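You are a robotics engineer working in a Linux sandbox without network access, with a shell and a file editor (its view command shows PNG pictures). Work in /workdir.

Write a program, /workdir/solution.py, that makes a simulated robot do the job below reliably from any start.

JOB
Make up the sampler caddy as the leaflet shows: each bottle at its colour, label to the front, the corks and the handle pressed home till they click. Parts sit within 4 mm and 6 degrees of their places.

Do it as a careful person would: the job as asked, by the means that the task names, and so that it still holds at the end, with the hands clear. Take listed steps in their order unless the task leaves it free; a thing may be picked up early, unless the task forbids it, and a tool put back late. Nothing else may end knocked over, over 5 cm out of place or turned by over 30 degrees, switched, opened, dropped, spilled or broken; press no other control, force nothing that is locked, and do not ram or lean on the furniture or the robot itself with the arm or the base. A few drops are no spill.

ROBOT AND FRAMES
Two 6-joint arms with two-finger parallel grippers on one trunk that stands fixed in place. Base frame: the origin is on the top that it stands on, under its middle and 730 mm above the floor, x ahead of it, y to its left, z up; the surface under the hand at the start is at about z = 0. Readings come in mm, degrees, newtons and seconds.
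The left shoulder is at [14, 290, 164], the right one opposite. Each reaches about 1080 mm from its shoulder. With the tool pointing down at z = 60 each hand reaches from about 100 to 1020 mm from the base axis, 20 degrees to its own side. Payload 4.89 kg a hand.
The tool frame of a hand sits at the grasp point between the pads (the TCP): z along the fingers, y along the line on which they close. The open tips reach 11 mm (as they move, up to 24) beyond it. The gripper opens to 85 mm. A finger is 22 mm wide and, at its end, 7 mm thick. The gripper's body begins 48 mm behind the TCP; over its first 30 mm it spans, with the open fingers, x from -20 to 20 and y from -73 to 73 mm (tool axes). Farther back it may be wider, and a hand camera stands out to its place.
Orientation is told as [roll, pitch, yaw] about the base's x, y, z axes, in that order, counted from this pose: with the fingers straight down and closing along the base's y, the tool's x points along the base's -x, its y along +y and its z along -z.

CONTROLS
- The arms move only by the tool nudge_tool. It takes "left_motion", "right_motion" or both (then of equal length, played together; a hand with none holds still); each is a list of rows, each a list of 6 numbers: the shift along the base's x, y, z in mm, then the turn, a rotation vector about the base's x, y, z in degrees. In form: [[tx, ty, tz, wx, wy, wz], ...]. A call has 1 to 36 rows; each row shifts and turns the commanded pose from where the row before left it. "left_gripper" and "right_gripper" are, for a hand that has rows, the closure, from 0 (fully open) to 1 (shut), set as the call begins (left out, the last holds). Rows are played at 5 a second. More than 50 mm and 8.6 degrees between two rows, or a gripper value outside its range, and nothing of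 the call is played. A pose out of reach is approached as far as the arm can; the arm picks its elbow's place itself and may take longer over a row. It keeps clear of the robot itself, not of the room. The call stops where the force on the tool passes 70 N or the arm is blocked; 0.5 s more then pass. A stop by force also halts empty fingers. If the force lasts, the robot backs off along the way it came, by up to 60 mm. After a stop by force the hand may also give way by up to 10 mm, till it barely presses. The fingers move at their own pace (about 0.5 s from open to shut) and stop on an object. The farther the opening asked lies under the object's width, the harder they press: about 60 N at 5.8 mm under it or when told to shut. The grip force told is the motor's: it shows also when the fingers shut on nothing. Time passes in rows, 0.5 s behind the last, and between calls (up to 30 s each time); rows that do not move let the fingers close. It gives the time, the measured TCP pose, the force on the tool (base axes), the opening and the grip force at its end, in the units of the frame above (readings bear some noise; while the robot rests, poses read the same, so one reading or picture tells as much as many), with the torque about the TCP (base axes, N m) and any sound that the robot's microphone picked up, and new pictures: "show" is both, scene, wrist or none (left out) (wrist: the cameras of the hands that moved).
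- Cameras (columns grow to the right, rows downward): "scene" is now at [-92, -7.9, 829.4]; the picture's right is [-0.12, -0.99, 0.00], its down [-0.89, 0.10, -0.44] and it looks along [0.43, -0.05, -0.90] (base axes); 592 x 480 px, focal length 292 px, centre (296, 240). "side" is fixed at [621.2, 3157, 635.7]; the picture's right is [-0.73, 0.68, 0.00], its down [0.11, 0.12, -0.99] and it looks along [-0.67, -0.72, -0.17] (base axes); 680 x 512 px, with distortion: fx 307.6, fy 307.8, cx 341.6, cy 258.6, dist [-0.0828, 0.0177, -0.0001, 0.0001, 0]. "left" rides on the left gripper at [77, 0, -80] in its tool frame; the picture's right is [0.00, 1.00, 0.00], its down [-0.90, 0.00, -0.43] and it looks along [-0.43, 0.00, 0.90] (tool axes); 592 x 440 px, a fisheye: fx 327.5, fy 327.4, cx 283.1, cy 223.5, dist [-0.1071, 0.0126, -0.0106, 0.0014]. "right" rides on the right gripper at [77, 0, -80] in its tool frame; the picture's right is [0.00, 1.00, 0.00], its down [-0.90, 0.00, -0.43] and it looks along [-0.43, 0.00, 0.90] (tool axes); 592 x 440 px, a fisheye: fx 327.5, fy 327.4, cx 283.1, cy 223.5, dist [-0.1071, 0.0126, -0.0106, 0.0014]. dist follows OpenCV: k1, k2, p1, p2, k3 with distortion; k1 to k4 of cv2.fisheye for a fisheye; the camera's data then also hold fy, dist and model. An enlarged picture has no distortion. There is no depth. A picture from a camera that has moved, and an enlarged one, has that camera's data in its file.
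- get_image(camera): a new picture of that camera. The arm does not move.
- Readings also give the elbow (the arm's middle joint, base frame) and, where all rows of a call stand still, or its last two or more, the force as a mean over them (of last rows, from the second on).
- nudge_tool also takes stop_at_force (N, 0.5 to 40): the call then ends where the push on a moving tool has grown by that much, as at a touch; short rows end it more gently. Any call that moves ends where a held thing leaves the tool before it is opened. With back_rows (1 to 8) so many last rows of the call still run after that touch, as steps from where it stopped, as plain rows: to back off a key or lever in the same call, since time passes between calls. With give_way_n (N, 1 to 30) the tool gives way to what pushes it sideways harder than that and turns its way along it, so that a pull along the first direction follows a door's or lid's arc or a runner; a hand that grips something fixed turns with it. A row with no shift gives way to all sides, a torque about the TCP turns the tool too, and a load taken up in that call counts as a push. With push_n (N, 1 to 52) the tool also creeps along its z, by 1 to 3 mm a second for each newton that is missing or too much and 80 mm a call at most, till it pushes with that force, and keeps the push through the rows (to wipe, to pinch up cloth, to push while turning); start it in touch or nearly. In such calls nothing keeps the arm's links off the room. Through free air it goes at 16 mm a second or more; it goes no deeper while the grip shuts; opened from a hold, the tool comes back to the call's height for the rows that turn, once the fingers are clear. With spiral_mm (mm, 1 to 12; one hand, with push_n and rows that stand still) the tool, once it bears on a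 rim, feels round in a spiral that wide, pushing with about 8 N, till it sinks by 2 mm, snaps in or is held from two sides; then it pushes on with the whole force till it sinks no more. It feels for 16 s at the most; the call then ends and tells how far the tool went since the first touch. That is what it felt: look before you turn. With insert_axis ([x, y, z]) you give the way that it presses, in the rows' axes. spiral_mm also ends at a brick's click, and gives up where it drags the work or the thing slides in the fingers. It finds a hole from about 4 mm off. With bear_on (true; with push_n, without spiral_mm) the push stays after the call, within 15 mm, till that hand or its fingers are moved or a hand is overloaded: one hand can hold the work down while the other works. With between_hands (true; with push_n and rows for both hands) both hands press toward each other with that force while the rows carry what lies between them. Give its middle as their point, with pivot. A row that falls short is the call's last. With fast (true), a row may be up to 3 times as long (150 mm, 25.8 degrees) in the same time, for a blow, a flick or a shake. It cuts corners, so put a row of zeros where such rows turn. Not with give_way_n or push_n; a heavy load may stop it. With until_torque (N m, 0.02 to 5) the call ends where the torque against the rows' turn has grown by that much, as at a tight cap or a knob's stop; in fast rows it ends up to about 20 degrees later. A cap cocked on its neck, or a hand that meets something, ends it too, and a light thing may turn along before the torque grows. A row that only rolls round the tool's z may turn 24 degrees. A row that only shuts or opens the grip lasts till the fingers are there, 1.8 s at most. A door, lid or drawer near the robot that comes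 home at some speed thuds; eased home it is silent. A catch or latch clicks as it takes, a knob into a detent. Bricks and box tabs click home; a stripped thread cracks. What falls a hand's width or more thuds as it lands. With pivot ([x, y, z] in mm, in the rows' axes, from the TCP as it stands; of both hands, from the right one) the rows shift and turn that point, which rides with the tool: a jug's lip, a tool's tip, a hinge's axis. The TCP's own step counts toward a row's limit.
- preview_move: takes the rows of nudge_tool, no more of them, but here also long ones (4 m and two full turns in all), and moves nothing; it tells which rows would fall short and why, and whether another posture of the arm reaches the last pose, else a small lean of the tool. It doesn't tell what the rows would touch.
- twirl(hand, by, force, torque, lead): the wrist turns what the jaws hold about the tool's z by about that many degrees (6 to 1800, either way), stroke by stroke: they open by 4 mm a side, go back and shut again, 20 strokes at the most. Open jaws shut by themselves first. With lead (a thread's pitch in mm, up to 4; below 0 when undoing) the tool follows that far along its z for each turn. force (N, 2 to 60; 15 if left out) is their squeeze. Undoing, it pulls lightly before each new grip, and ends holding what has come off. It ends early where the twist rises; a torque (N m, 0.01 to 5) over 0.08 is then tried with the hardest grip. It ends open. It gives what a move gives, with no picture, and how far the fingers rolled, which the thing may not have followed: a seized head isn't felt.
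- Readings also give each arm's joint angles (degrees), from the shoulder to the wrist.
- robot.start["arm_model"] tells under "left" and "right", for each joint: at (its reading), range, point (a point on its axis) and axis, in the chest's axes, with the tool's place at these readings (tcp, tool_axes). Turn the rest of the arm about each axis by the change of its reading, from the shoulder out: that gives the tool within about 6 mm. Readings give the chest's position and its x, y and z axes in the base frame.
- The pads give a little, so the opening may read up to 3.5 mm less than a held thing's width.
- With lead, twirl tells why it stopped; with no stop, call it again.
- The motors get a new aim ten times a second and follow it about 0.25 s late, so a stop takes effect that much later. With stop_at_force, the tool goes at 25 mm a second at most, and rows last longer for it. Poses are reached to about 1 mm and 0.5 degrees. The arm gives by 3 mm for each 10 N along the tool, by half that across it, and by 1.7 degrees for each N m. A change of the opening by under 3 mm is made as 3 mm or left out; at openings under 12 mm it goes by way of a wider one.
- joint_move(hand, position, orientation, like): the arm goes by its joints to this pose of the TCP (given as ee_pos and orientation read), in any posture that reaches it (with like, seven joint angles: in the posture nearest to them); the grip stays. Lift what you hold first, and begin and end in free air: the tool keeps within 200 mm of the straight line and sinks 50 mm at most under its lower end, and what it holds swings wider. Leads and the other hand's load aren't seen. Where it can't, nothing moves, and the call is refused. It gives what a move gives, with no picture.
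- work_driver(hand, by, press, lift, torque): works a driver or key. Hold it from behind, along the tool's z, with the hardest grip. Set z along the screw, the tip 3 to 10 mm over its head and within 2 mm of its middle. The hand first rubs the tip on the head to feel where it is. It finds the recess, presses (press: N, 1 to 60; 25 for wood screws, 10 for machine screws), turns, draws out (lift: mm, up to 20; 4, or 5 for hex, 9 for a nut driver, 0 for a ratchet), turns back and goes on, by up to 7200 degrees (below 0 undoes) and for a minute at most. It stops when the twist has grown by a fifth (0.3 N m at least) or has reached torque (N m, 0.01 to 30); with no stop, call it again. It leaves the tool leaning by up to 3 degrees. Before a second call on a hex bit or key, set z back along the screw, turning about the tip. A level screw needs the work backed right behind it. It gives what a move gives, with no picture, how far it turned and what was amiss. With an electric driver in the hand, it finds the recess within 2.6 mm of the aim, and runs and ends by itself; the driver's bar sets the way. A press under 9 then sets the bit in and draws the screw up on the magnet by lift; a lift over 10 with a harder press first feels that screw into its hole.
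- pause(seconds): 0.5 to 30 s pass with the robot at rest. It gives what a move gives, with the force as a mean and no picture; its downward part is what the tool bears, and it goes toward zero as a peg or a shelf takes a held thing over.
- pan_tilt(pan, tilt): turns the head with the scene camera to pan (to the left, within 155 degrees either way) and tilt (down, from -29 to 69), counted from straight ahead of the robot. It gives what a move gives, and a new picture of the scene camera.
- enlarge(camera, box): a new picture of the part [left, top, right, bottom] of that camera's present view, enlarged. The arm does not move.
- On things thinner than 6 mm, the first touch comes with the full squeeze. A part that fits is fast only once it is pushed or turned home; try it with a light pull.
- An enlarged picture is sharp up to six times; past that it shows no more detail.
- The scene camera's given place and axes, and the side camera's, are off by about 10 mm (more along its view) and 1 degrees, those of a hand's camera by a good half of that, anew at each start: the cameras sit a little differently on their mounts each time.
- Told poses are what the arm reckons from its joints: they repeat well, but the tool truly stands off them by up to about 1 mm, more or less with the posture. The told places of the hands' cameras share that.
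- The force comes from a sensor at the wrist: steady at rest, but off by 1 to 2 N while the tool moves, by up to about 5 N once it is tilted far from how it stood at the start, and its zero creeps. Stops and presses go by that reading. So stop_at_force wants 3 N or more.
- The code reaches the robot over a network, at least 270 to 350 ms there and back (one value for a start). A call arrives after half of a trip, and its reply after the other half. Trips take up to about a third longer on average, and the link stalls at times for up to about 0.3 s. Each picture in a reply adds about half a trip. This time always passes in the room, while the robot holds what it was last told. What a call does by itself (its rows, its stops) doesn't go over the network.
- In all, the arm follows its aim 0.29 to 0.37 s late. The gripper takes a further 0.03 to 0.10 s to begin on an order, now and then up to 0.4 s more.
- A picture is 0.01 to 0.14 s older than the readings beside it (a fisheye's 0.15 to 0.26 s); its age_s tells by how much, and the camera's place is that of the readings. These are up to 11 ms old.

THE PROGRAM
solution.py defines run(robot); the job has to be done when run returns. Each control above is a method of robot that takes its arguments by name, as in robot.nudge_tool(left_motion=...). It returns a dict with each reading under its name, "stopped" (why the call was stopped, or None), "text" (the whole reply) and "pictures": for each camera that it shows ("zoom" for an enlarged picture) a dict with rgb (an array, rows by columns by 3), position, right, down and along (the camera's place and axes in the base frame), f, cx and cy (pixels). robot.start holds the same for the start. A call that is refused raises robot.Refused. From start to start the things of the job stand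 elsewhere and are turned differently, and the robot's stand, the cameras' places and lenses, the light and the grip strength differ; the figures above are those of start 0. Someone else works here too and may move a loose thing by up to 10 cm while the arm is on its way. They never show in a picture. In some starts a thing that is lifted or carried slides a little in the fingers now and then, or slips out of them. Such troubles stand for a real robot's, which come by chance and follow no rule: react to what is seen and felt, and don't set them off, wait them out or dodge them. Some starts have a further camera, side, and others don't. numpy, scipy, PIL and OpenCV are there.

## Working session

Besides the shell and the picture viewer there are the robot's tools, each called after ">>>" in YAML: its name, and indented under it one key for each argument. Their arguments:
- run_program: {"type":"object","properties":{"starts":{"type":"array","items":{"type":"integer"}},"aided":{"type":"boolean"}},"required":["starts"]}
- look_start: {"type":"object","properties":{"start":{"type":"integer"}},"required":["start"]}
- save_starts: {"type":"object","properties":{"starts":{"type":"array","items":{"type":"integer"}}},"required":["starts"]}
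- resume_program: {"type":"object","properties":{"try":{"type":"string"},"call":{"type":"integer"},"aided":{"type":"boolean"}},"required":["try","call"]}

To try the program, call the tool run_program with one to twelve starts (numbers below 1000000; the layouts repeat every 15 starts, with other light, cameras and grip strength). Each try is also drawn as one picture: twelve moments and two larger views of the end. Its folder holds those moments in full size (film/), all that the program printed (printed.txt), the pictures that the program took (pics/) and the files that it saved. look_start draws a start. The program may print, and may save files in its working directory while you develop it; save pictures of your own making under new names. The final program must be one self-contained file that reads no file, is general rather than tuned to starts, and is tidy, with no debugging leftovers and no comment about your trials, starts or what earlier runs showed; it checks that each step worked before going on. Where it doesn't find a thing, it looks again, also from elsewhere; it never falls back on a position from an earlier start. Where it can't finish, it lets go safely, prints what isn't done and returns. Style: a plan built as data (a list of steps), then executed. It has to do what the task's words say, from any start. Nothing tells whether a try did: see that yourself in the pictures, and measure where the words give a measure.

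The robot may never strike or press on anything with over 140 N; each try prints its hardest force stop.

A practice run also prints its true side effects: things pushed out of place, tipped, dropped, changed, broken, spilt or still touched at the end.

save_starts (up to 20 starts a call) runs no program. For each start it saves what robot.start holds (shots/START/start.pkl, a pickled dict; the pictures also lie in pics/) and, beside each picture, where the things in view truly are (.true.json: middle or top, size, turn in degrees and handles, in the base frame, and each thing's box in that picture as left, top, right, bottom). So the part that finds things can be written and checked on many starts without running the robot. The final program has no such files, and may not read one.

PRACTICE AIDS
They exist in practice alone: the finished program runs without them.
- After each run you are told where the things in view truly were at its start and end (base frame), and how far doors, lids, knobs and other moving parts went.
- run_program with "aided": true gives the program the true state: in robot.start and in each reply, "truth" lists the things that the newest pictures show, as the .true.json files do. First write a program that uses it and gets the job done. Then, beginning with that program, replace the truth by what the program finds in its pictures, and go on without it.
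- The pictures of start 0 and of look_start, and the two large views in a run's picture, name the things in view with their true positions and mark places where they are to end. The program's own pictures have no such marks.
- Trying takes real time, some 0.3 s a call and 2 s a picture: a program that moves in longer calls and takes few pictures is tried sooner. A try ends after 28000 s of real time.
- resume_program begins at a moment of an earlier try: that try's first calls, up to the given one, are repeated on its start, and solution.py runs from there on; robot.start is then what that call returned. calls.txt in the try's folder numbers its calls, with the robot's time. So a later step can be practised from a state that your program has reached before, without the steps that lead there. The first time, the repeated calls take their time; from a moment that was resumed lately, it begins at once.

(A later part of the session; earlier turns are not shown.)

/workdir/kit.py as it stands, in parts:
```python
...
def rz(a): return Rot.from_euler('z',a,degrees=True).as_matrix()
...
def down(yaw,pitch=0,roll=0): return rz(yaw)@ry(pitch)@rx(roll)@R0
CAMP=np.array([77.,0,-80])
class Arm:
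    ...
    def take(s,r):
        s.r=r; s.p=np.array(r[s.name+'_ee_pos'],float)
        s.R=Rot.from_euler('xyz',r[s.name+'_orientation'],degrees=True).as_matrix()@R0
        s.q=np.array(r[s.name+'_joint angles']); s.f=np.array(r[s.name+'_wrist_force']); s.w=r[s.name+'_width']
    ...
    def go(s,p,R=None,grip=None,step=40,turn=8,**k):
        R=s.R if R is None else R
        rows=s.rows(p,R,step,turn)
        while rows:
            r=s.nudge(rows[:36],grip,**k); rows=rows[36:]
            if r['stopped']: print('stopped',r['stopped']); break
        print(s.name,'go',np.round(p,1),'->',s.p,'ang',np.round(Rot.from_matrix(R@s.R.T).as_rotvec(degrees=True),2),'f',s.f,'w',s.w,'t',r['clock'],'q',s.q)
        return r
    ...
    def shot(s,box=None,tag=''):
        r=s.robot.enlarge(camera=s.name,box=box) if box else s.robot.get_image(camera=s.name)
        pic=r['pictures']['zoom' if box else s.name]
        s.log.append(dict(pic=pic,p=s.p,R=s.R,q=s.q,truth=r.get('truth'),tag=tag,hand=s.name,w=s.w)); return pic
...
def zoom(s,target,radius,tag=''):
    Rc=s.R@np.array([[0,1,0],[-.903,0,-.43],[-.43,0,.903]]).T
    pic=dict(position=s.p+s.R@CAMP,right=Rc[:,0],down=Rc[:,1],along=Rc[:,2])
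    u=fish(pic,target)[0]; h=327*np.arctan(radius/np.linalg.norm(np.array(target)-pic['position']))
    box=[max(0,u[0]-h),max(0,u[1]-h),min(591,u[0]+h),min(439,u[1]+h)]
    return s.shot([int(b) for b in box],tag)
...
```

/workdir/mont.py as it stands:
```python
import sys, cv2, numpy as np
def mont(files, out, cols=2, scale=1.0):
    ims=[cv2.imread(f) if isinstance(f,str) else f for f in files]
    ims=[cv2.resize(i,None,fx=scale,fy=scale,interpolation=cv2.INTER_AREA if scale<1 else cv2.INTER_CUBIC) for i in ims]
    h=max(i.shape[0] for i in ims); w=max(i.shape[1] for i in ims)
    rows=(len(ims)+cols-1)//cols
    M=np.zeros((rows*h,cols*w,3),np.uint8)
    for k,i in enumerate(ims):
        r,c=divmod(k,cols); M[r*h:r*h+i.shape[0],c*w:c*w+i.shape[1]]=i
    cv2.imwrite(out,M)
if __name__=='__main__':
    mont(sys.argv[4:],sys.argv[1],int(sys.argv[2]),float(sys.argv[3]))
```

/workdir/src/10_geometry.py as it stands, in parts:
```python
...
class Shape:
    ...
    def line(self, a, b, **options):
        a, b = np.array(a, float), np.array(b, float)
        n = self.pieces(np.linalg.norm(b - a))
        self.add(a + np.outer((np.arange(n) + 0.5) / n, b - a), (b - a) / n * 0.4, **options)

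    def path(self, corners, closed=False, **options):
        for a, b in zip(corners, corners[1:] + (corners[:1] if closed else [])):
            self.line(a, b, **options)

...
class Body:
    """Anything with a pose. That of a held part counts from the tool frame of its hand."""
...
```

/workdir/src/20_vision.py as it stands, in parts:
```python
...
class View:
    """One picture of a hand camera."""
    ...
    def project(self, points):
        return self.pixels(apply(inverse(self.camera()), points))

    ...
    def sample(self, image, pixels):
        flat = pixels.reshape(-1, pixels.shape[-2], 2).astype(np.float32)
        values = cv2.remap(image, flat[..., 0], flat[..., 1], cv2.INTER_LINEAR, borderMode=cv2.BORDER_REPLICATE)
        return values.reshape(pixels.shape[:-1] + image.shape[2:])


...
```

View /workdir/tmp/a.png

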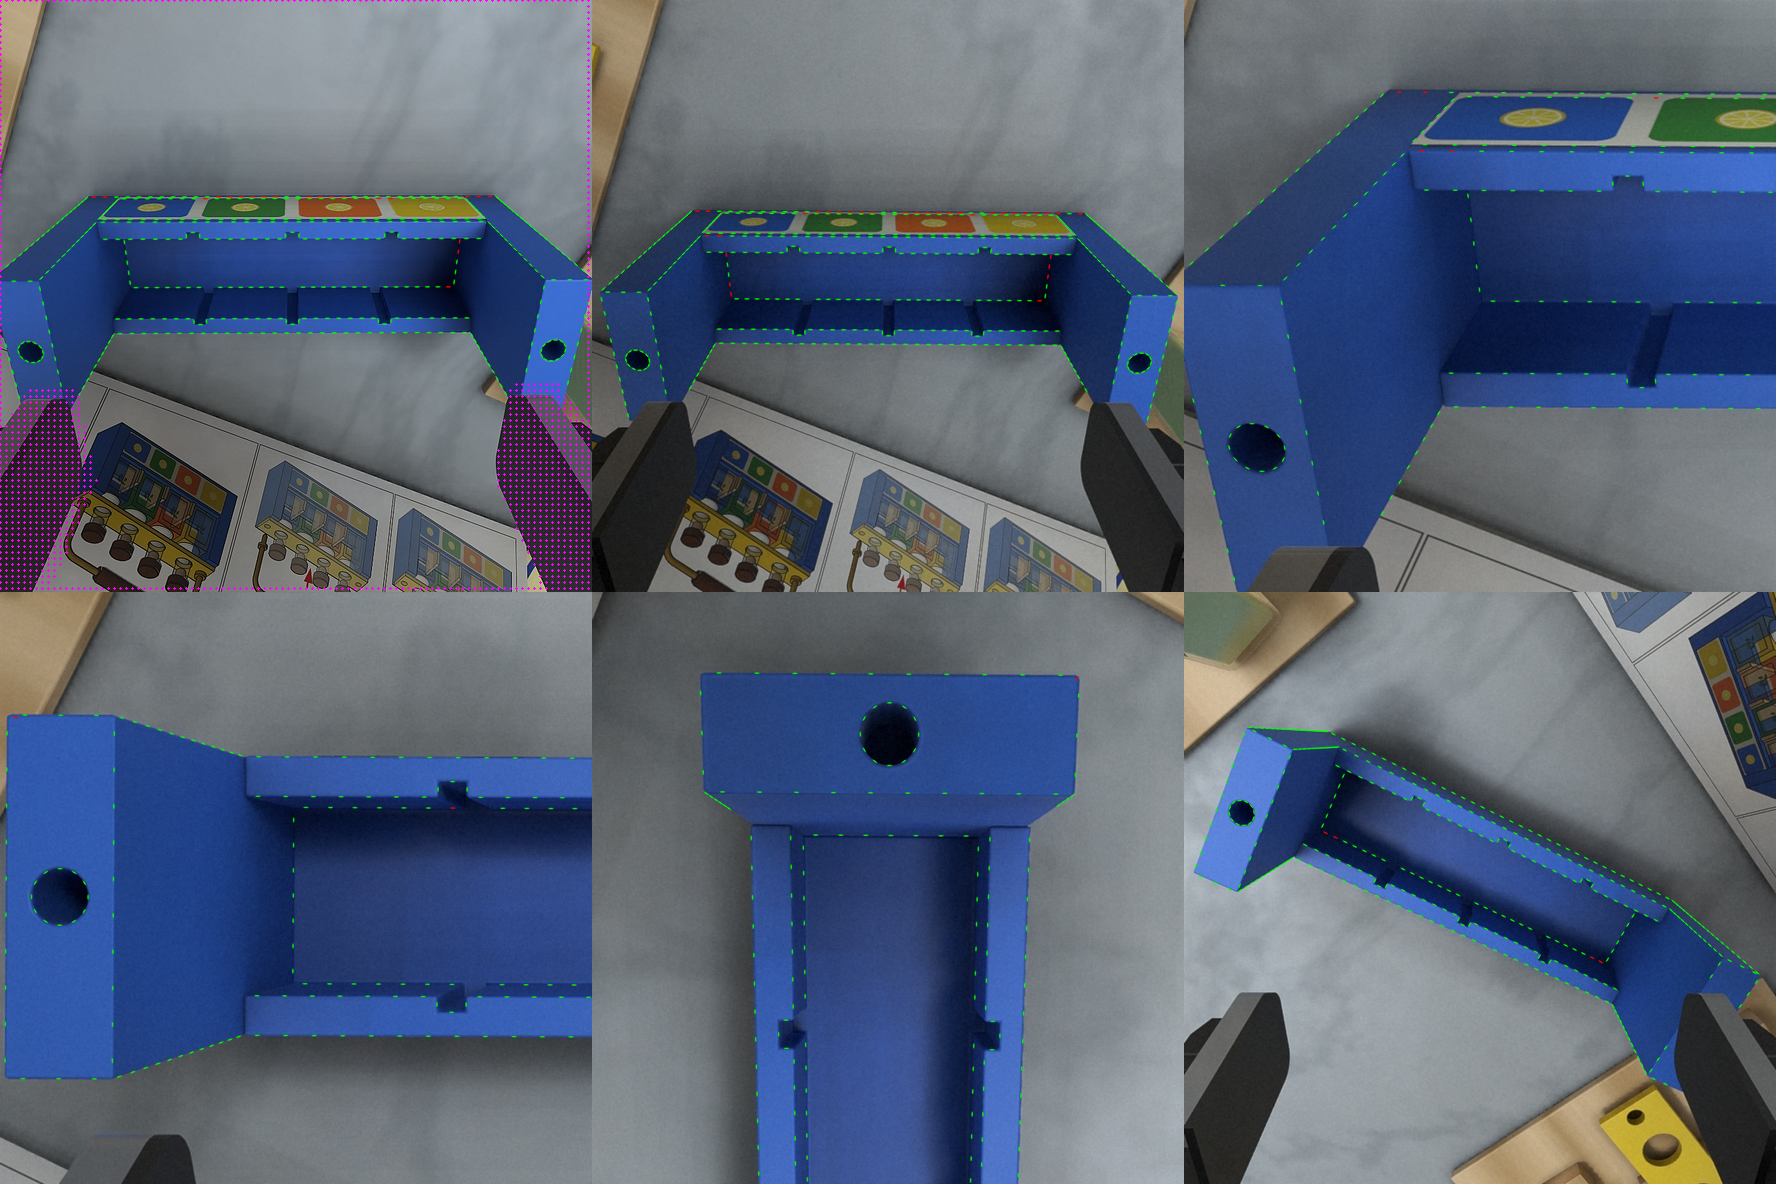

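```bash
cd /workdir; cat > solution.py <<'EOF'
import sys; sys.path.insert(0,'/workdir')
from kit import *
def run(robot):
    L=Arm(robot,'left'); R=Arm(robot,'right')
    R.take(robot.pause(seconds=2)); cp=R.p.copy(); cR=R.R.copy()
    orig=R.nudge
    def nudge(rows,grip=None,**k):
        nonlocal cp,cR
        for r in rows: cp=cp+r[:3]; cR=Rot.from_rotvec(r[3:],degrees=True).as_matrix()@cR
        r=orig(rows,grip,**k); rep('  after nudge'); return r
    def rep(t): print(t,'meas-cmd',np.round(R.p-cp,2),np.round(Rot.from_matrix(R.R@cR.T).as_rotvec(degrees=True),2),R.r['clock'])
    R.nudge=nudge
    L.go([420,330,330]); R.go([400,-300,372])
    for k in range(3): R.take(robot.pause(seconds=.5)); rep('  pause')
    R.go([330,-120,300],down(30))
    for k in range(3): R.take(robot.pause(seconds=.5)); rep('  pause')
    for d in ([.3,0,0],[.3,0,0],[.3,0,0],[-.3,0,0],[-.3,0,0],[-.3,0,0],[0,.5,0],[0,.5,0],[0,-.5,0],[0,-.5,0],[0,0,-1],[0,0,-10],[0,0,-10],[0,0,-10],[0,0,10]):
        print('step',d); R.nudge([d+[0,0,0]]); R.take(robot.pause(seconds=.5)); rep('  pause')
    for k in range(4):
        print('turn'); R.nudge([[0,0,0,0,0,.2]]); R.take(robot.pause(seconds=.5)); rep('  pause')
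    print('slow descent')
    for k in range(4): R.nudge([[0,0,-3,0,0,0]]*5,stop_at_force=6)
    R.nudge=orig
    c=np.array([359,-109,55]); ax=rz(-66)[:,0]
    def view(A,t,d,yaw,pitch,items):
        Rr=down(yaw,pitch); along=Rr@np.array([-.43,0,.903]); p=np.array(t)-along*d-Rr@CAMP
        A.go([p[0],p[1],max(p[2],250)],Rr); A.go(p,Rr); A.take(robot.pause(seconds=1))
        for tt,rad,tag in items: A.zoom(tt,rad,tag)
        A.go([A.p[0],A.p[1],max(A.p[2],250)]); 
    for yaw,pitch,d in ((24,-30,260),(24,45,330),(24,10,450),(70,-20,400),(-20,-25,300),(-66,-20,300),(-120,30,400),(-156,30,300)):
        view(R,c,d,yaw,pitch,[(c,125,'caddy')])
    R.go([450,-300,400],down(-80))
    for g in (0,.2,.4,.6,.8,.9,1):
        R.nudge([[0]*6]*2,grip=g); print(g,R.w); R.shot(tag='grip'); R.shot([150,200,420,439],tag='grip')
    pickle.dump(L.log+R.log,open('log.pkl','wb'))
EOF
```

```text
(no output)
```

>>> run_program:
  starts: [0]

```text
start 0: the program ran to its end; ended at 175 s after 114 calls; force stops 0; side effects: none; picture: runs/006_start0/film.png
truly, at the start (base frame, mm): sampler caddy middle [359.0, -109.0, 56.0], turned -66.0 degrees; caddy divider middle [246.0, -324.0, 37.0], turned -93.0 degrees; caddy divider middle [243.0, -384.0, 37.0], turned -93.0 degrees; caddy divider middle [240.0, -444.0, 37.0], turned -93.0 degrees; lemon sampler bottle middle [350.0, 147.0, 76.0], turned -91.0 degrees; melon sampler bottle middle [357.0, 289.0, 76.0], turned -99.0 degrees; pistachio sampler bottle middle [346.0, 75.0, 76.0], turned -87.0 degrees; aniseed sampler bottle middle [353.0, 218.0, 76.0], turned -95.0 degrees; neck yoke middle [326.0, -388.0, 19.0], turned -93.0 degrees; wood topped cork middle [245.0, 154.0, 23.0], turned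 -93.0 degrees; wood topped cork middle [252.0, 289.0, 23.0], turned -93.0 degrees; wood topped cork middle [241.0, 86.0, 23.0], turned -93.0 degrees; wood topped cork middle [248.0, 222.0, 23.0], turned -93.0 degrees; caddy handle middle [408.0, -392.0, 61.0], turned -93.0 degrees; sampler leaflet middle [581.0, -79.0, 133.0], turned -92.0 degrees; lemon print tea towel middle [573.0, 284.0, 18.0], its own corners [[666.0, 299.0, 1.0], [541.0, 397.0, 1.0], [508.0, 147.0, 1.0], [712.0, 265.0, 1.0]], 31% lying open
truly, at the end (base frame, mm): sampler caddy middle [359.0, -109.0, 56.0], turned -66.0 degrees; caddy divider middle [246.0, -324.0, 37.0], turned -93.0 degrees; caddy divider middle [243.0, -384.0, 37.0], turned -93.0 degrees; caddy divider middle [240.0, -444.0, 37.0], turned -93.0 degrees; lemon sampler bottle middle [350.0, 147.0, 76.0], turned -91.0 degrees; melon sampler bottle middle [357.0, 289.0, 76.0], turned -99.0 degrees; pistachio sampler bottle middle [346.0, 75.0, 76.0], turned -87.0 degrees; aniseed sampler bottle middle [353.0, 218.0, 76.0], turned -95.0 degrees; neck yoke middle [326.0, -388.0, 19.0], turned -93.0 degrees; wood topped cork middle [245.0, 154.0, 23.0], turned -93.0 degrees; wood topped cork middle [252.0, 289.0, 23.0], turned -93.0 degrees; wood topped cork middle [241.0, 86.0, 23.0], turned -93.0 degrees; wood topped cork middle [248.0, 222.0, 23.0], turned -93.0 degrees; caddy handle middle [408.0, -392.0, 61.0], turned -93.0 degrees; lemon print tea towel middle [573.0, 284.0, 18.0], its own corners [[666.0, 299.0, 1.0], [541.0, 397.0, 1.0], [508.0, 147.0, 1.0], [712.0, 265.0, 1.0]], 31% lying open; bottle board middle [306.0, 185.0, 12.0], turned -93.0 degrees
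 ang [-0.22 -0.02  0.27] f [-0.1  0.1 -0.5] w 85.0 t 109.9
right go [ 295.6 -283.3  286.7] err [-0.1 -1.1 -0. ] ang [-0.13 -0.05 -0.23] f [-0.5  0.  -0.1] w 85.0 t 111.7
right go [ 295.5 -284.4  286.7] err [0.  0.1 0. ] ang [0. 0. 0.] f [-0.2  0.2 -0.4] w 85.0 t 116.0
stopped stopped in row 9 (right hand): the arm was blocked (forearm on something outside); the commanded pose is now the measured one
right go [238.9 -65.3 250. ] err [  35.8 -128.4   21.9] ang [  1.69  -2.95 -49.79] f [-0.9 -0.1  0.1] w 85.0 t 118.8
stopped stopped in row 2 (right hand): the arm was blocked (forearm on something outside); the commanded pose is now the measured one
right go [238.9 -65.3 206. ] err [  37.5 -130.    66.2] ang [  1.76  -2.85 -49.05] f [-0.8 -0.2  0.3] w 85.0 t 120.1
right go [ 276.4 -195.3  272.2] err [0. 0. 0.] ang [0. 0. 0.] f [-0.7 -0.3  0.1] w 85.0 t 124.5
stopped stopped in row 2 (right hand): the arm was blocked (forearm on something outside); the commanded pose is now the measured one
right go [312.6  -4.7 250. ] err [ -35.2 -191.1   23.4] ang [  2.41   1.92 -94.5 ] f [-0.5  0.   0.2] w 85.0 t 125.8
stopped stopped in row 2 (right hand): the arm was blocked (forearm on something outside); the commanded pose is now the measured one
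right go [312.6  -4.7 216.6] err [ -34.1 -191.7   57.3] ang [  2.45   2.01 -94.  ] f [-1.   0.2  0.2] w 85.0 t 127.0
right go [ 278.5 -196.3  273.8] err [0. 0. 0.] ang [0. 0. 0.] f [-0.8  0.2  0.2] w 85.0 t 131.3
right go [ 329.8 -159.5  346. ] err [-1.  -1.3 -0.6] ang [-0.   0.   0.2] f [-1.1  0.1 -0.5] w 85.0 t 137.2
right go [ 329.8 -159.5  346. ] err [0.2 0.7 0.2] ang [-0.   0.   0.1] f [-0.9 -0.1 -0.6] w 85.0 t 139.1
right go [ 330.  -158.9  346.2] err [0. 0. 0.] ang [0. 0. 0.] f [-0.7  0.1 -0.8] w 85.0 t 143.5
stopped stopped in row 7 (right hand): the arm was blocked; the commanded pose is now the measured one
right go [ 312.9 -129.5  250. ] err [  6.3 -10.4  27.8] ang [ -0.13  -0.3  -10.15] f [-1.2  0.3  0.1] w 85.0 t 145.8
stopped stopped in row 3 (right hand): the arm was blocked (forearm on something outside); the commanded pose is now the measured one
right go [ 312.9 -129.5  246.3] err [  7.8 -11.4  31. ] ang [-0.15 -0.08 -9.2 ] f [-0.8  0.   0.2] w 85.0 t 147.1
right go [ 320.7 -140.9  277.3] err [0. 0. 0.] ang [0. 0. 0.] f [-0.9  0.   0.3] w 85.0 t 151.4
right go [ 450 -300  400] err [-0.6 -0.7  0.2] ang [ 0.2   0.04 -0.2 ] f [-0.4  0.9 -0.8] w 85.0 t 155.5
0 85.0
0.2 67.9
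0.4 51.1
0.6 33.9
0.8 17.2
0.9 8.6
1 0.0
```

```bash
cd /workdir; D=$(ls -d runs/* | tail -1); head -78 $D/printed.txt | cut -c1-110; tail -7 $D/printed.txt
```

```text
left go [420 330 330] err [-0.1 -0.1  0.3] ang [0. 0. 0.] f [-0.6 -0.6  0.7] w 85.0 t 6.2
  after nudge meas-cmd [ 0.4 -0.3 -0.1] [-0.  -0.1 -0. ] 9.5
right go [ 400 -300  372] err [ 0.4 -0.3 -0.1] ang [0.  0.1 0. ] f [ 0.3  0.  -0.3] w 85.0 t 9.5
  pause meas-cmd [ 0.5 -0.4 -0.1] [-0.  -0.1 -0. ] 10.8
  pause meas-cmd [ 0.5 -0.4 -0.1] [-0.  -0.1 -0. ] 12.3
  pause meas-cmd [ 0.5 -0.4 -0.1] [-0.  -0.1 -0. ] 13.7
  after nudge meas-cmd [ 0.  -0.1 -0.2] [ 0.14 -0.04 -0.1 ] 16.9
right go [ 330 -120  300] err [-0.5  0.3 -0.1] ang [-0.09 -0.05  0.1 ] f [ 0.4 -0.6  0.1] w 85.0 t 16.9
  pause meas-cmd [ 0.  -0.2 -0.2] [ 0.14 -0.04 -0.1 ] 18.3
  pause meas-cmd [ 0.  -0.2 -0.2] [ 0.14 -0.04 -0.1 ] 19.7
  pause meas-cmd [ 0.  -0.2 -0.2] [ 0.14 -0.04 -0.1 ] 21.0
step [0.3, 0, 0]
  after nudge meas-cmd [-0.3 -0.2 -0.2] [ 0.14 -0.04 -0.1 ] 22.3
  pause meas-cmd [-0.3 -0.2 -0.2] [ 0.14 -0.04 -0.1 ] 23.7
step [0.3, 0, 0]
  after nudge meas-cmd [ 0.7 -0.7 -0.4] [ 0.09  0.05 -0.1 ] 24.9
  pause meas-cmd [ 0.6 -0.6 -0.4] [ 0.14 -0.04 -0.1 ] 26.3
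step [0.3, 0, 0]
  after nudge meas-cmd [ 0.3 -0.6 -0.4] [ 0.14 -0.04 -0.1 ] 27.6
  pause meas-cmd [ 0.3 -0.6 -0.4] [ 0.14 -0.04 -0.1 ] 28.9
step [-0.3, 0, 0]
  after nudge meas-cmd [ 0.6 -0.6 -0.4] [ 0.14 -0.04 -0.1 ] 30.1
  pause meas-cmd [ 0.6 -0.6 -0.4] [ 0.14 -0.04 -0.1 ] 31.5
step [-0.3, 0, 0]
  after nudge meas-cmd [-0.2 -0.1 -0.4] [ 0.14 -0.04 -0.1 ] 32.7
  pause meas-cmd [-0.2 -0.1 -0.4] [ 0.14 -0.04 -0.1 ] 34.1
step [-0.3, 0, 0]
  after nudge meas-cmd [ 0.1 -0.1 -0.4] [ 0.14 -0.04 -0.1 ] 35.3
  pause meas-cmd [ 0.1 -0.1 -0.4] [ 0.14 -0.04 -0.1 ] 36.6
step [0, 0.5, 0]
  after nudge meas-cmd [ 0.1 -0.6 -0.4] [ 0.14 -0.04 -0.1 ] 37.8
  pause meas-cmd [ 0.1 -0.6 -0.4] [ 0.14 -0.04 -0.1 ] 39.2
step [0, 0.5, 0]
  after nudge meas-cmd [ 0.  -0.3 -0.3] [ 0.09  0.05 -0.1 ] 40.3
  pause meas-cmd [ 0.  -0.3 -0.3] [ 0.14 -0.04 -0.1 ] 41.7
step [0, -0.5, 0]
  after nudge meas-cmd [ 0.   0.2 -0.2] [ 0.14 -0.04 -0.1 ] 43.0
  pause meas-cmd [ 0.   0.2 -0.3] [ 0.14 -0.04 -0.1 ] 44.4
step [0, -0.5, 0]
  after nudge meas-cmd [-0.1 -0.2 -0.3] [ 0.14 -0.04 -0.1 ] 45.6
  pause meas-cmd [-0.1 -0.2 -0.4] [ 0.14 -0.04 -0.1 ] 47.0
step [0, 0, -1]
  after nudge meas-cmd [ 0.  -0.1 -0.6] [ 0.09  0.05 -0.1 ] 48.2
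  pause meas-cmd [ 0.  -0.1 -0.6] [ 0.14 -0.04 -0.1 ] 49.7
step [0, 0, -10]
  after nudge meas-cmd [ 0.  -0.3 -0.2] [ 0.09  0.05 -0.1 ] 50.8
  pause meas-cmd [ 0.  -0.4 -0.1] [ 0.14 -0.04 -0.1 ] 52.3
step [0, 0, -10]
  after nudge meas-cmd [-0.1 -0.2 -0.9] [ 0.09  0.05 -0.1 ] 53.5
  pause meas-cmd [-0.2 -0.2 -0.6] [ 0.14 -0.04 -0.1 ] 54.9
step [0, 0, -10]
  after nudge meas-cmd [ 0.2 -0.4  0. ] [ 0.09  0.05 -0.1 ] 56.1
  pause meas-cmd [ 0.2 -0.4  0. ] [ 0.14 -0.04 -0.1 ] 57.4
step [0, 0, 10]
  after nudge meas-cmd [ 0.  -0.5 -0.1] [ 0.14 -0.04 -0.1 ] 58.7
  pause meas-cmd [ 0.  -0.5 -0.2] [ 0.09  0.05 -0.1 ] 60.0
turn
  after nudge meas-cmd [ 0.  -0.5 -0.2] [ 0.09  0.05 -0.3 ] 61.2
  pause meas-cmd [ 0.1 -0.5 -0.2] [ 0.14 -0.04 -0.3 ] 62.7
turn
  after nudge meas-cmd [ 0.1 -0.5 -0.2] [ 0.09  0.05 -0.  ] 63.9
  pause meas-cmd [ 0.1 -0.4 -0.2] [ 0.14 -0.04 -0.  ] 65.4
turn
  after nudge meas-cmd [ 0.1 -0.5 -0.2] [ 0.14 -0.04 -0.2 ] 66.6
  pause meas-cmd [ 0.  -0.5 -0.2] [ 0.09  0.05 -0.2 ] 68.0
turn
  after nudge meas-cmd [ 0.  -0.4 -0.3] [ 0.14 -0.03  0.1 ] 69.3
  pause meas-cmd [ 0.  -0.4 -0.3] [0.09 0.05 0.1 ] 70.8
slow descent
  after nudge meas-cmd [ 0.1 -0.2  0.1] [0.09 0.05 0.1 ] 72.8
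  after nudge meas-cmd [ 0.1 -0.  -0.4] [0.09 0.05 0.1 ] 74.8
  after nudge meas-cmd [ 0.2  0.1 -0.1] [0.09 0.05 0.1 ] 76.8
  after nudge meas-cmd [0.3 0.1 0. ] [0.09 0.05 0.1 ] 78.8
stopped stopped in row 7 (right hand): the arm was blocked (forearm on something outside); the commanded pose 
right go [ 260.8 -152.7  250. ] err [ 33.7  18.8 -13.1] ang [ 4.91 -9.41 -1.98] f [-0.6 -0.6  0.2] w 85.0 t 81
stopped stopped in row 4 (right hand): the arm was blocked; the commanded pose is now the measured one
right go [ 260.8 -152.7  171.6] err [23.6 12.4 42.8] ang [ 3.22 -6.33 -1.46] f [-0.4 -0.1  0.1] w 85.0 t 83.2
stopped stopped in row 3 (right hand): the arm was blocked (forearm on something outside); the commanded pose 
0 85.0
0.2 67.9
0.4 51.1
0.6 33.9
0.8 17.2
0.9 8.6
1 0.0
```

```bash
cd /workdir; D=runs/006_start0; sed -n 72,95p $D/printed.txt | cut -c1-140; ls $D/film; python3 - <<EOF
import pickle,numpy as np
log=pickle.load(open('$D/log.pkl','rb'))
for l in log[:9]: print(l['p'],l['q'])
log=pickle.load(open('runs/005_start0/log.pkl','rb'))
for l in log[18::3]: print('ok',l['p'],l['q'])
EOF
grep -n stopped runs/005_start0/printed.txt
```

```text
  after nudge meas-cmd [ 0.2  0.1 -0.1] [0.09 0.05 0.1 ] 76.8
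  after nudge meas-cmd [0.3 0.1 0. ] [0.09 0.05 0.1 ] 78.8
stopped stopped in row 7 (right hand): the arm was blocked (forearm on something outside); the commanded pose is now the measured one
right go [ 260.8 -152.7  250. ] err [ 33.7  18.8 -13.1] ang [ 4.91 -9.41 -1.98] f [-0.6 -0.6  0.2] w 85.0 t 81.7
stopped stopped in row 4 (right hand): the arm was blocked; the commanded pose is now the measured one
right go [ 260.8 -152.7  171.6] err [23.6 12.4 42.8] ang [ 3.22 -6.33 -1.46] f [-0.4 -0.1  0.1] w 85.0 t 83.2
stopped stopped in row 3 (right hand): the arm was blocked (forearm on something outside); the commanded pose is now the measured one
right go [ 284.3 -140.1  250. ] err [  1.    0.3 -28.1] ang [ 0.51 -0.64  0.18] f [-0.4 -0.2  0.1] w 85.0 t 87.1
right go [457.9 -65.  255. ] err [-0.6 -0.8  0.8] ang [-0.32  0.19  0.01] f [-0.3  0.2 -1.1] w 85.0 t 90.9
right go [457.9 -65.  255. ] err [-0.4  0.6  0.7] ang [0.15 0.18 0.09] f [ 0.  -0.3 -0.7] w 85.0 t 92.7
right go [457.5 -64.4 255.7] err [0. 0. 0.] ang [0. 0. 0.] f [ 0.  -0.3 -0.7] w 85.0 t 96.9
right go [ 306.  -132.6  396.6] err [ 0.5  0.  -1.3] ang [ 0.03 -0.31  0.12] f [ 0.7  0.  -0.9] w 85.0 t 100.4
right go [ 306.  -132.6  396.6] err [0.3 0.2 0.8] ang [ 0.04 -0.09 -0.4 ] f [ 0.1  0.1 -1.4] w 85.0 t 102.2
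right go [ 306.3 -132.4  397.4] err [0. 0. 0.] ang [0. 0. 0.] f [ 0.   0.2 -1.4] w 85.0 t 106.5
right go [ 295.6 -283.3  286.7] err [-0.1 -0.  -0.1] ang [-0.22 -0.02  0.27] f [-0.1  0.1 -0.5] w 85.0 t 109.9
right go [ 295.6 -283.3  286.7] err [-0.1 -1.1 -0. ] ang [-0.13 -0.05 -0.23] f [-0.5  0.  -0.1] w 85.0 t 111.7
right go [ 295.5 -284.4  286.7] err [0.  0.1 0. ] ang [0. 0. 0.] f [-0.2  0.2 -0.4] w 85.0 t 116.0
stopped stopped in row 9 (right hand): the arm was blocked (forearm on something outside); the commanded pose is now the measured one
right go [238.9 -65.3 250. ] err [  35.8 -128.4   21.9] ang [  1.69  -2.95 -49.79] f [-0.9 -0.1  0.1] w 85.0 t 118.8
stopped stopped in row 2 (right hand): the arm was blocked (forearm on something outside); the commanded pose is now the measured one
right go [238.9 -65.3 206. ] err [  37.5 -130.    66.2] ang [  1.76  -2.85 -49.05] f [-0.8 -0.2  0.3] w 85.0 t 120.1
right go [ 276.4 -195.3  272.2] err [0. 0. 0.] ang [0. 0. 0.] f [-0.7 -0.3  0.1] w 85.0 t 124.5
stopped stopped in row 2 (right hand): the arm was blocked (forearm on something outside); the commanded pose is now the measured one
right go [312.6  -4.7 250. ] err [ -35.2 -191.1   23.4] ang [  2.41   1.92 -94.5 ] f [-0.5  0.   0.2] w 85.0 t 125.8
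00_0s.png
01_18s.png
02_29s.png
03_44s.png
04_55s.png
05_71s.png
06_83s.png
07_102s.png
08_116s.png
09_137s.png
10_155s.png
11_175s.png
[ 284.3 -140.1  214.4] [ 31.1 -31.    0.  140.3 132.1  92.4   5.1]
[457.5 -64.4 255.7] [26.5 31.7  0.  62.4 49.2 88.4  1.9]
[ 306.3 -132.4  397.4] [ 28.2 -12.    0.   91.2  69.1  89.3   3.8]
[ 295.5 -284.4  286.7] [-23.1 -48.3   0.  128.1  78.5  69.9 -93.5]
[ 276.4 -195.3  272.2] [ 18.2 -44.8   0.  135.8 112.9  87.2 -10.8]
[ 278.5 -196.3  273.8] [ 18.3 -44.7   0.  135.6 113.3  87.6  -9.6]
[ 330.  -158.9  346.2] [  5.9 -38.    0.  124.4 105.1  66.2 130.1]
[ 320.7 -140.9  277.3] [ 22.7 -34.8   0.  135.9 130.7  84.6 171. ]
[ 449.4 -300.6  400.2] [ -2.1 -13.8   0.   94.2  80.4  90.2  77.8]
ok [ 324.  -125.2  219. ] [ 28.3 -14.    0.  121.1 107.2  89.9   4.3]
ok [390.2 -95.6 220.9] [26.9 10.   0.  94.8 79.8 88.6  2.8]
ok [ 363.2 -118.8  223.4] [ 32.3  -6.6   0.  114.7 106.6  99.9 -81.4]
ok [ 355.4 -100.2  222.7] [ 23.3 -10.1   0.  118.1 107.9  79.7  89.3]
ok [ 365.3 -101.4  223. ] [ 26.3 -12.4   0.  122.4 119.2  86.2 157.1]
ok [ 238.  -384.2  188.5] [-27.6 -47.4   0.  138.8  82.7  94.7 -27.3]
ok [ 238.  -405.9  247.9] [-39.  -55.1   0.  132.7  76.5  92.6 -98.4]
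ok [ 223.4 -360.4  185.8] [-30.  -62.3   0.  142.6  80.6  90.1  19.9]
ok [ 328.2 -392.3  209.5] [-32.  -50.9   0.  142.5 104.3  82.4 -31.3]
ok [ 425.4 -385.8  228.5] [ -9.2  -6.3   0.  111.2  87.2  99.9 -27.7]
```

View /workdir/runs/006_start0/film.png

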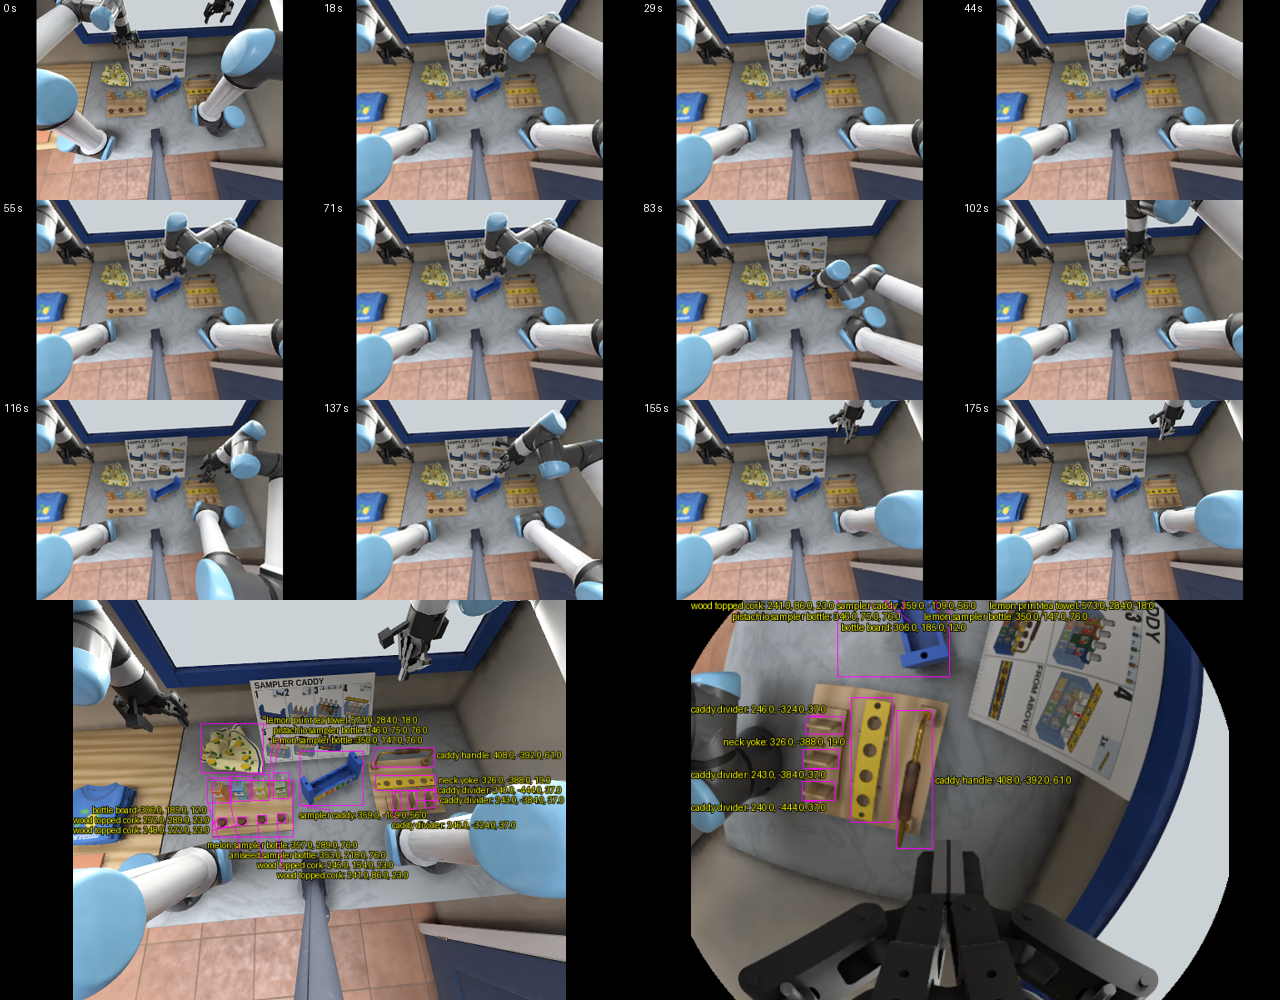

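```bash
cd /workdir; cat > solution.py <<'EOF'
import sys; sys.path.insert(0,'/workdir')
from kit import *
def run(robot):
    for pan,tilt in ((-90,35),(-110,15),(-45,10),(45,10),(100,25)):
        robot.pan_tilt(pan=pan,tilt=tilt)
EOF
python3 - <<'EOF'
from dev import *
ims=[]
for s in (0,3,4,6,7,8,9,10,11,12,13):
    p=pickle.load(open(f'shots/{s}/start.pkl','rb'))['pictures']['scene']
    v=View(p,Body(),85); k=4.
    X,Y=np.meshgrid(np.arange(900,-400,-k),np.arange(800,-1000,-k),indexing='ij')
    im=cv2.cvtColor(v.sample(v.rgb,v.project(np.dstack([X,Y,0*X]))),cv2.COLOR_RGB2BGR)
    for y in range(-800,801,200): cv2.line(im,(int((800-y)/k),0),(int((800-y)/k),999),(0,0,255) if y in(0,-600) else (0,255,255),1)
    for x in range(-200,901,200): cv2.line(im,(0,int((900-x)/k)),(999,int((900-x)/k)),(0,0,255) if x==0 else (0,255,255),1)
    cv2.putText(im,str(s),(5,20),0,.7,(0,0,255),2); ims.append(im)
mont(ims,'tmp/a.png',4)
EOF
```

```text
(no output)
```

>>> run_program:
  starts: [0]

```text
start 0: the program ran to its end; ended at 12 s after 5 calls; force stops 0; side effects: none; picture: runs/007_start0/film.png
truly, at the start (base frame, mm): sampler caddy middle [359.0, -109.0, 56.0], turned -66.0 degrees; caddy divider middle [246.0, -324.0, 37.0], turned -93.0 degrees; caddy divider middle [243.0, -384.0, 37.0], turned -93.0 degrees; caddy divider middle [240.0, -444.0, 37.0], turned -93.0 degrees; lemon sampler bottle middle [350.0, 147.0, 76.0], turned -91.0 degrees; melon sampler bottle middle [357.0, 289.0, 76.0], turned -99.0 degrees; pistachio sampler bottle middle [346.0, 75.0, 76.0], turned -87.0 degrees; aniseed sampler bottle middle [353.0, 218.0, 76.0], turned -95.0 degrees; neck yoke middle [326.0, -388.0, 19.0], turned -93.0 degrees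; wood topped cork middle [245.0, 154.0, 23.0], turned -93.0 degrees; wood topped cork middle [252.0, 289.0, 23.0], turned -93.0 degrees; wood topped cork middle [241.0, 86.0, 23.0], turned -93.0 degrees; wood topped cork middle [248.0, 222.0, 23.0], turned -93.0 degrees; caddy handle middle [408.0, -392.0, 61.0], turned -93.0 degrees; sampler leaflet middle [581.0, -79.0, 133.0], turned -92.0 degrees; lemon print tea towel middle [573.0, 284.0, 18.0], its own corners [[666.0, 299.0, 1.0], [541.0, 397.0, 1.0], [508.0, 147.0, 1.0], [712.0, 265.0, 1.0]], 31% lying open
truly, at the end (base frame, mm): sampler caddy middle [359.0, -109.0, 56.0], turned -66.0 degrees; caddy divider middle [246.0, -324.0, 37.0], turned -93.0 degrees; caddy divider middle [243.0, -384.0, 37.0], turned -93.0 degrees; caddy divider middle [240.0, -444.0, 37.0], turned -93.0 degrees; lemon sampler bottle middle [350.0, 147.0, 76.0], turned -91.0 degrees; melon sampler bottle middle [357.0, 289.0, 76.0], turned -99.0 degrees; pistachio sampler bottle middle [346.0, 75.0, 76.0], turned -87.0 degrees; aniseed sampler bottle middle [353.0, 218.0, 76.0], turned -95.0 degrees; neck yoke middle [326.0, -388.0, 19.0], turned -93.0 degrees; wood topped cork middle [245.0, 154.0, 23.0], turned -93.0 degrees; wood topped cork middle [252.0, 289.0, 23.0], turned -93.0 degrees; wood topped cork middle [241.0, 86.0, 23.0], turned -93.0 degrees; wood topped cork middle [248.0, 222.0, 23.0], turned -93.0 degrees; caddy handle middle [408.0, -392.0, 61.0], turned -93.0 degrees; sampler leaflet middle [581.0, -79.0, 133.0], turned -92.0 degrees; lemon print tea towel middle [573.0, 284.0, 18.0], its own corners [[666.0, 299.0, 1.0], [541.0, 397.0, 1.0], [508.0, 147.0, 1.0], [712.0, 265.0, 1.0]], 31% lying open
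```

```bash
cd /workdir; D=$(ls -d runs/* | tail -1); python3 mont.py tmp/b.png 3 1 $(ls $D/pics/*_scene.png | tail -5)
```

```text
(no output)
```

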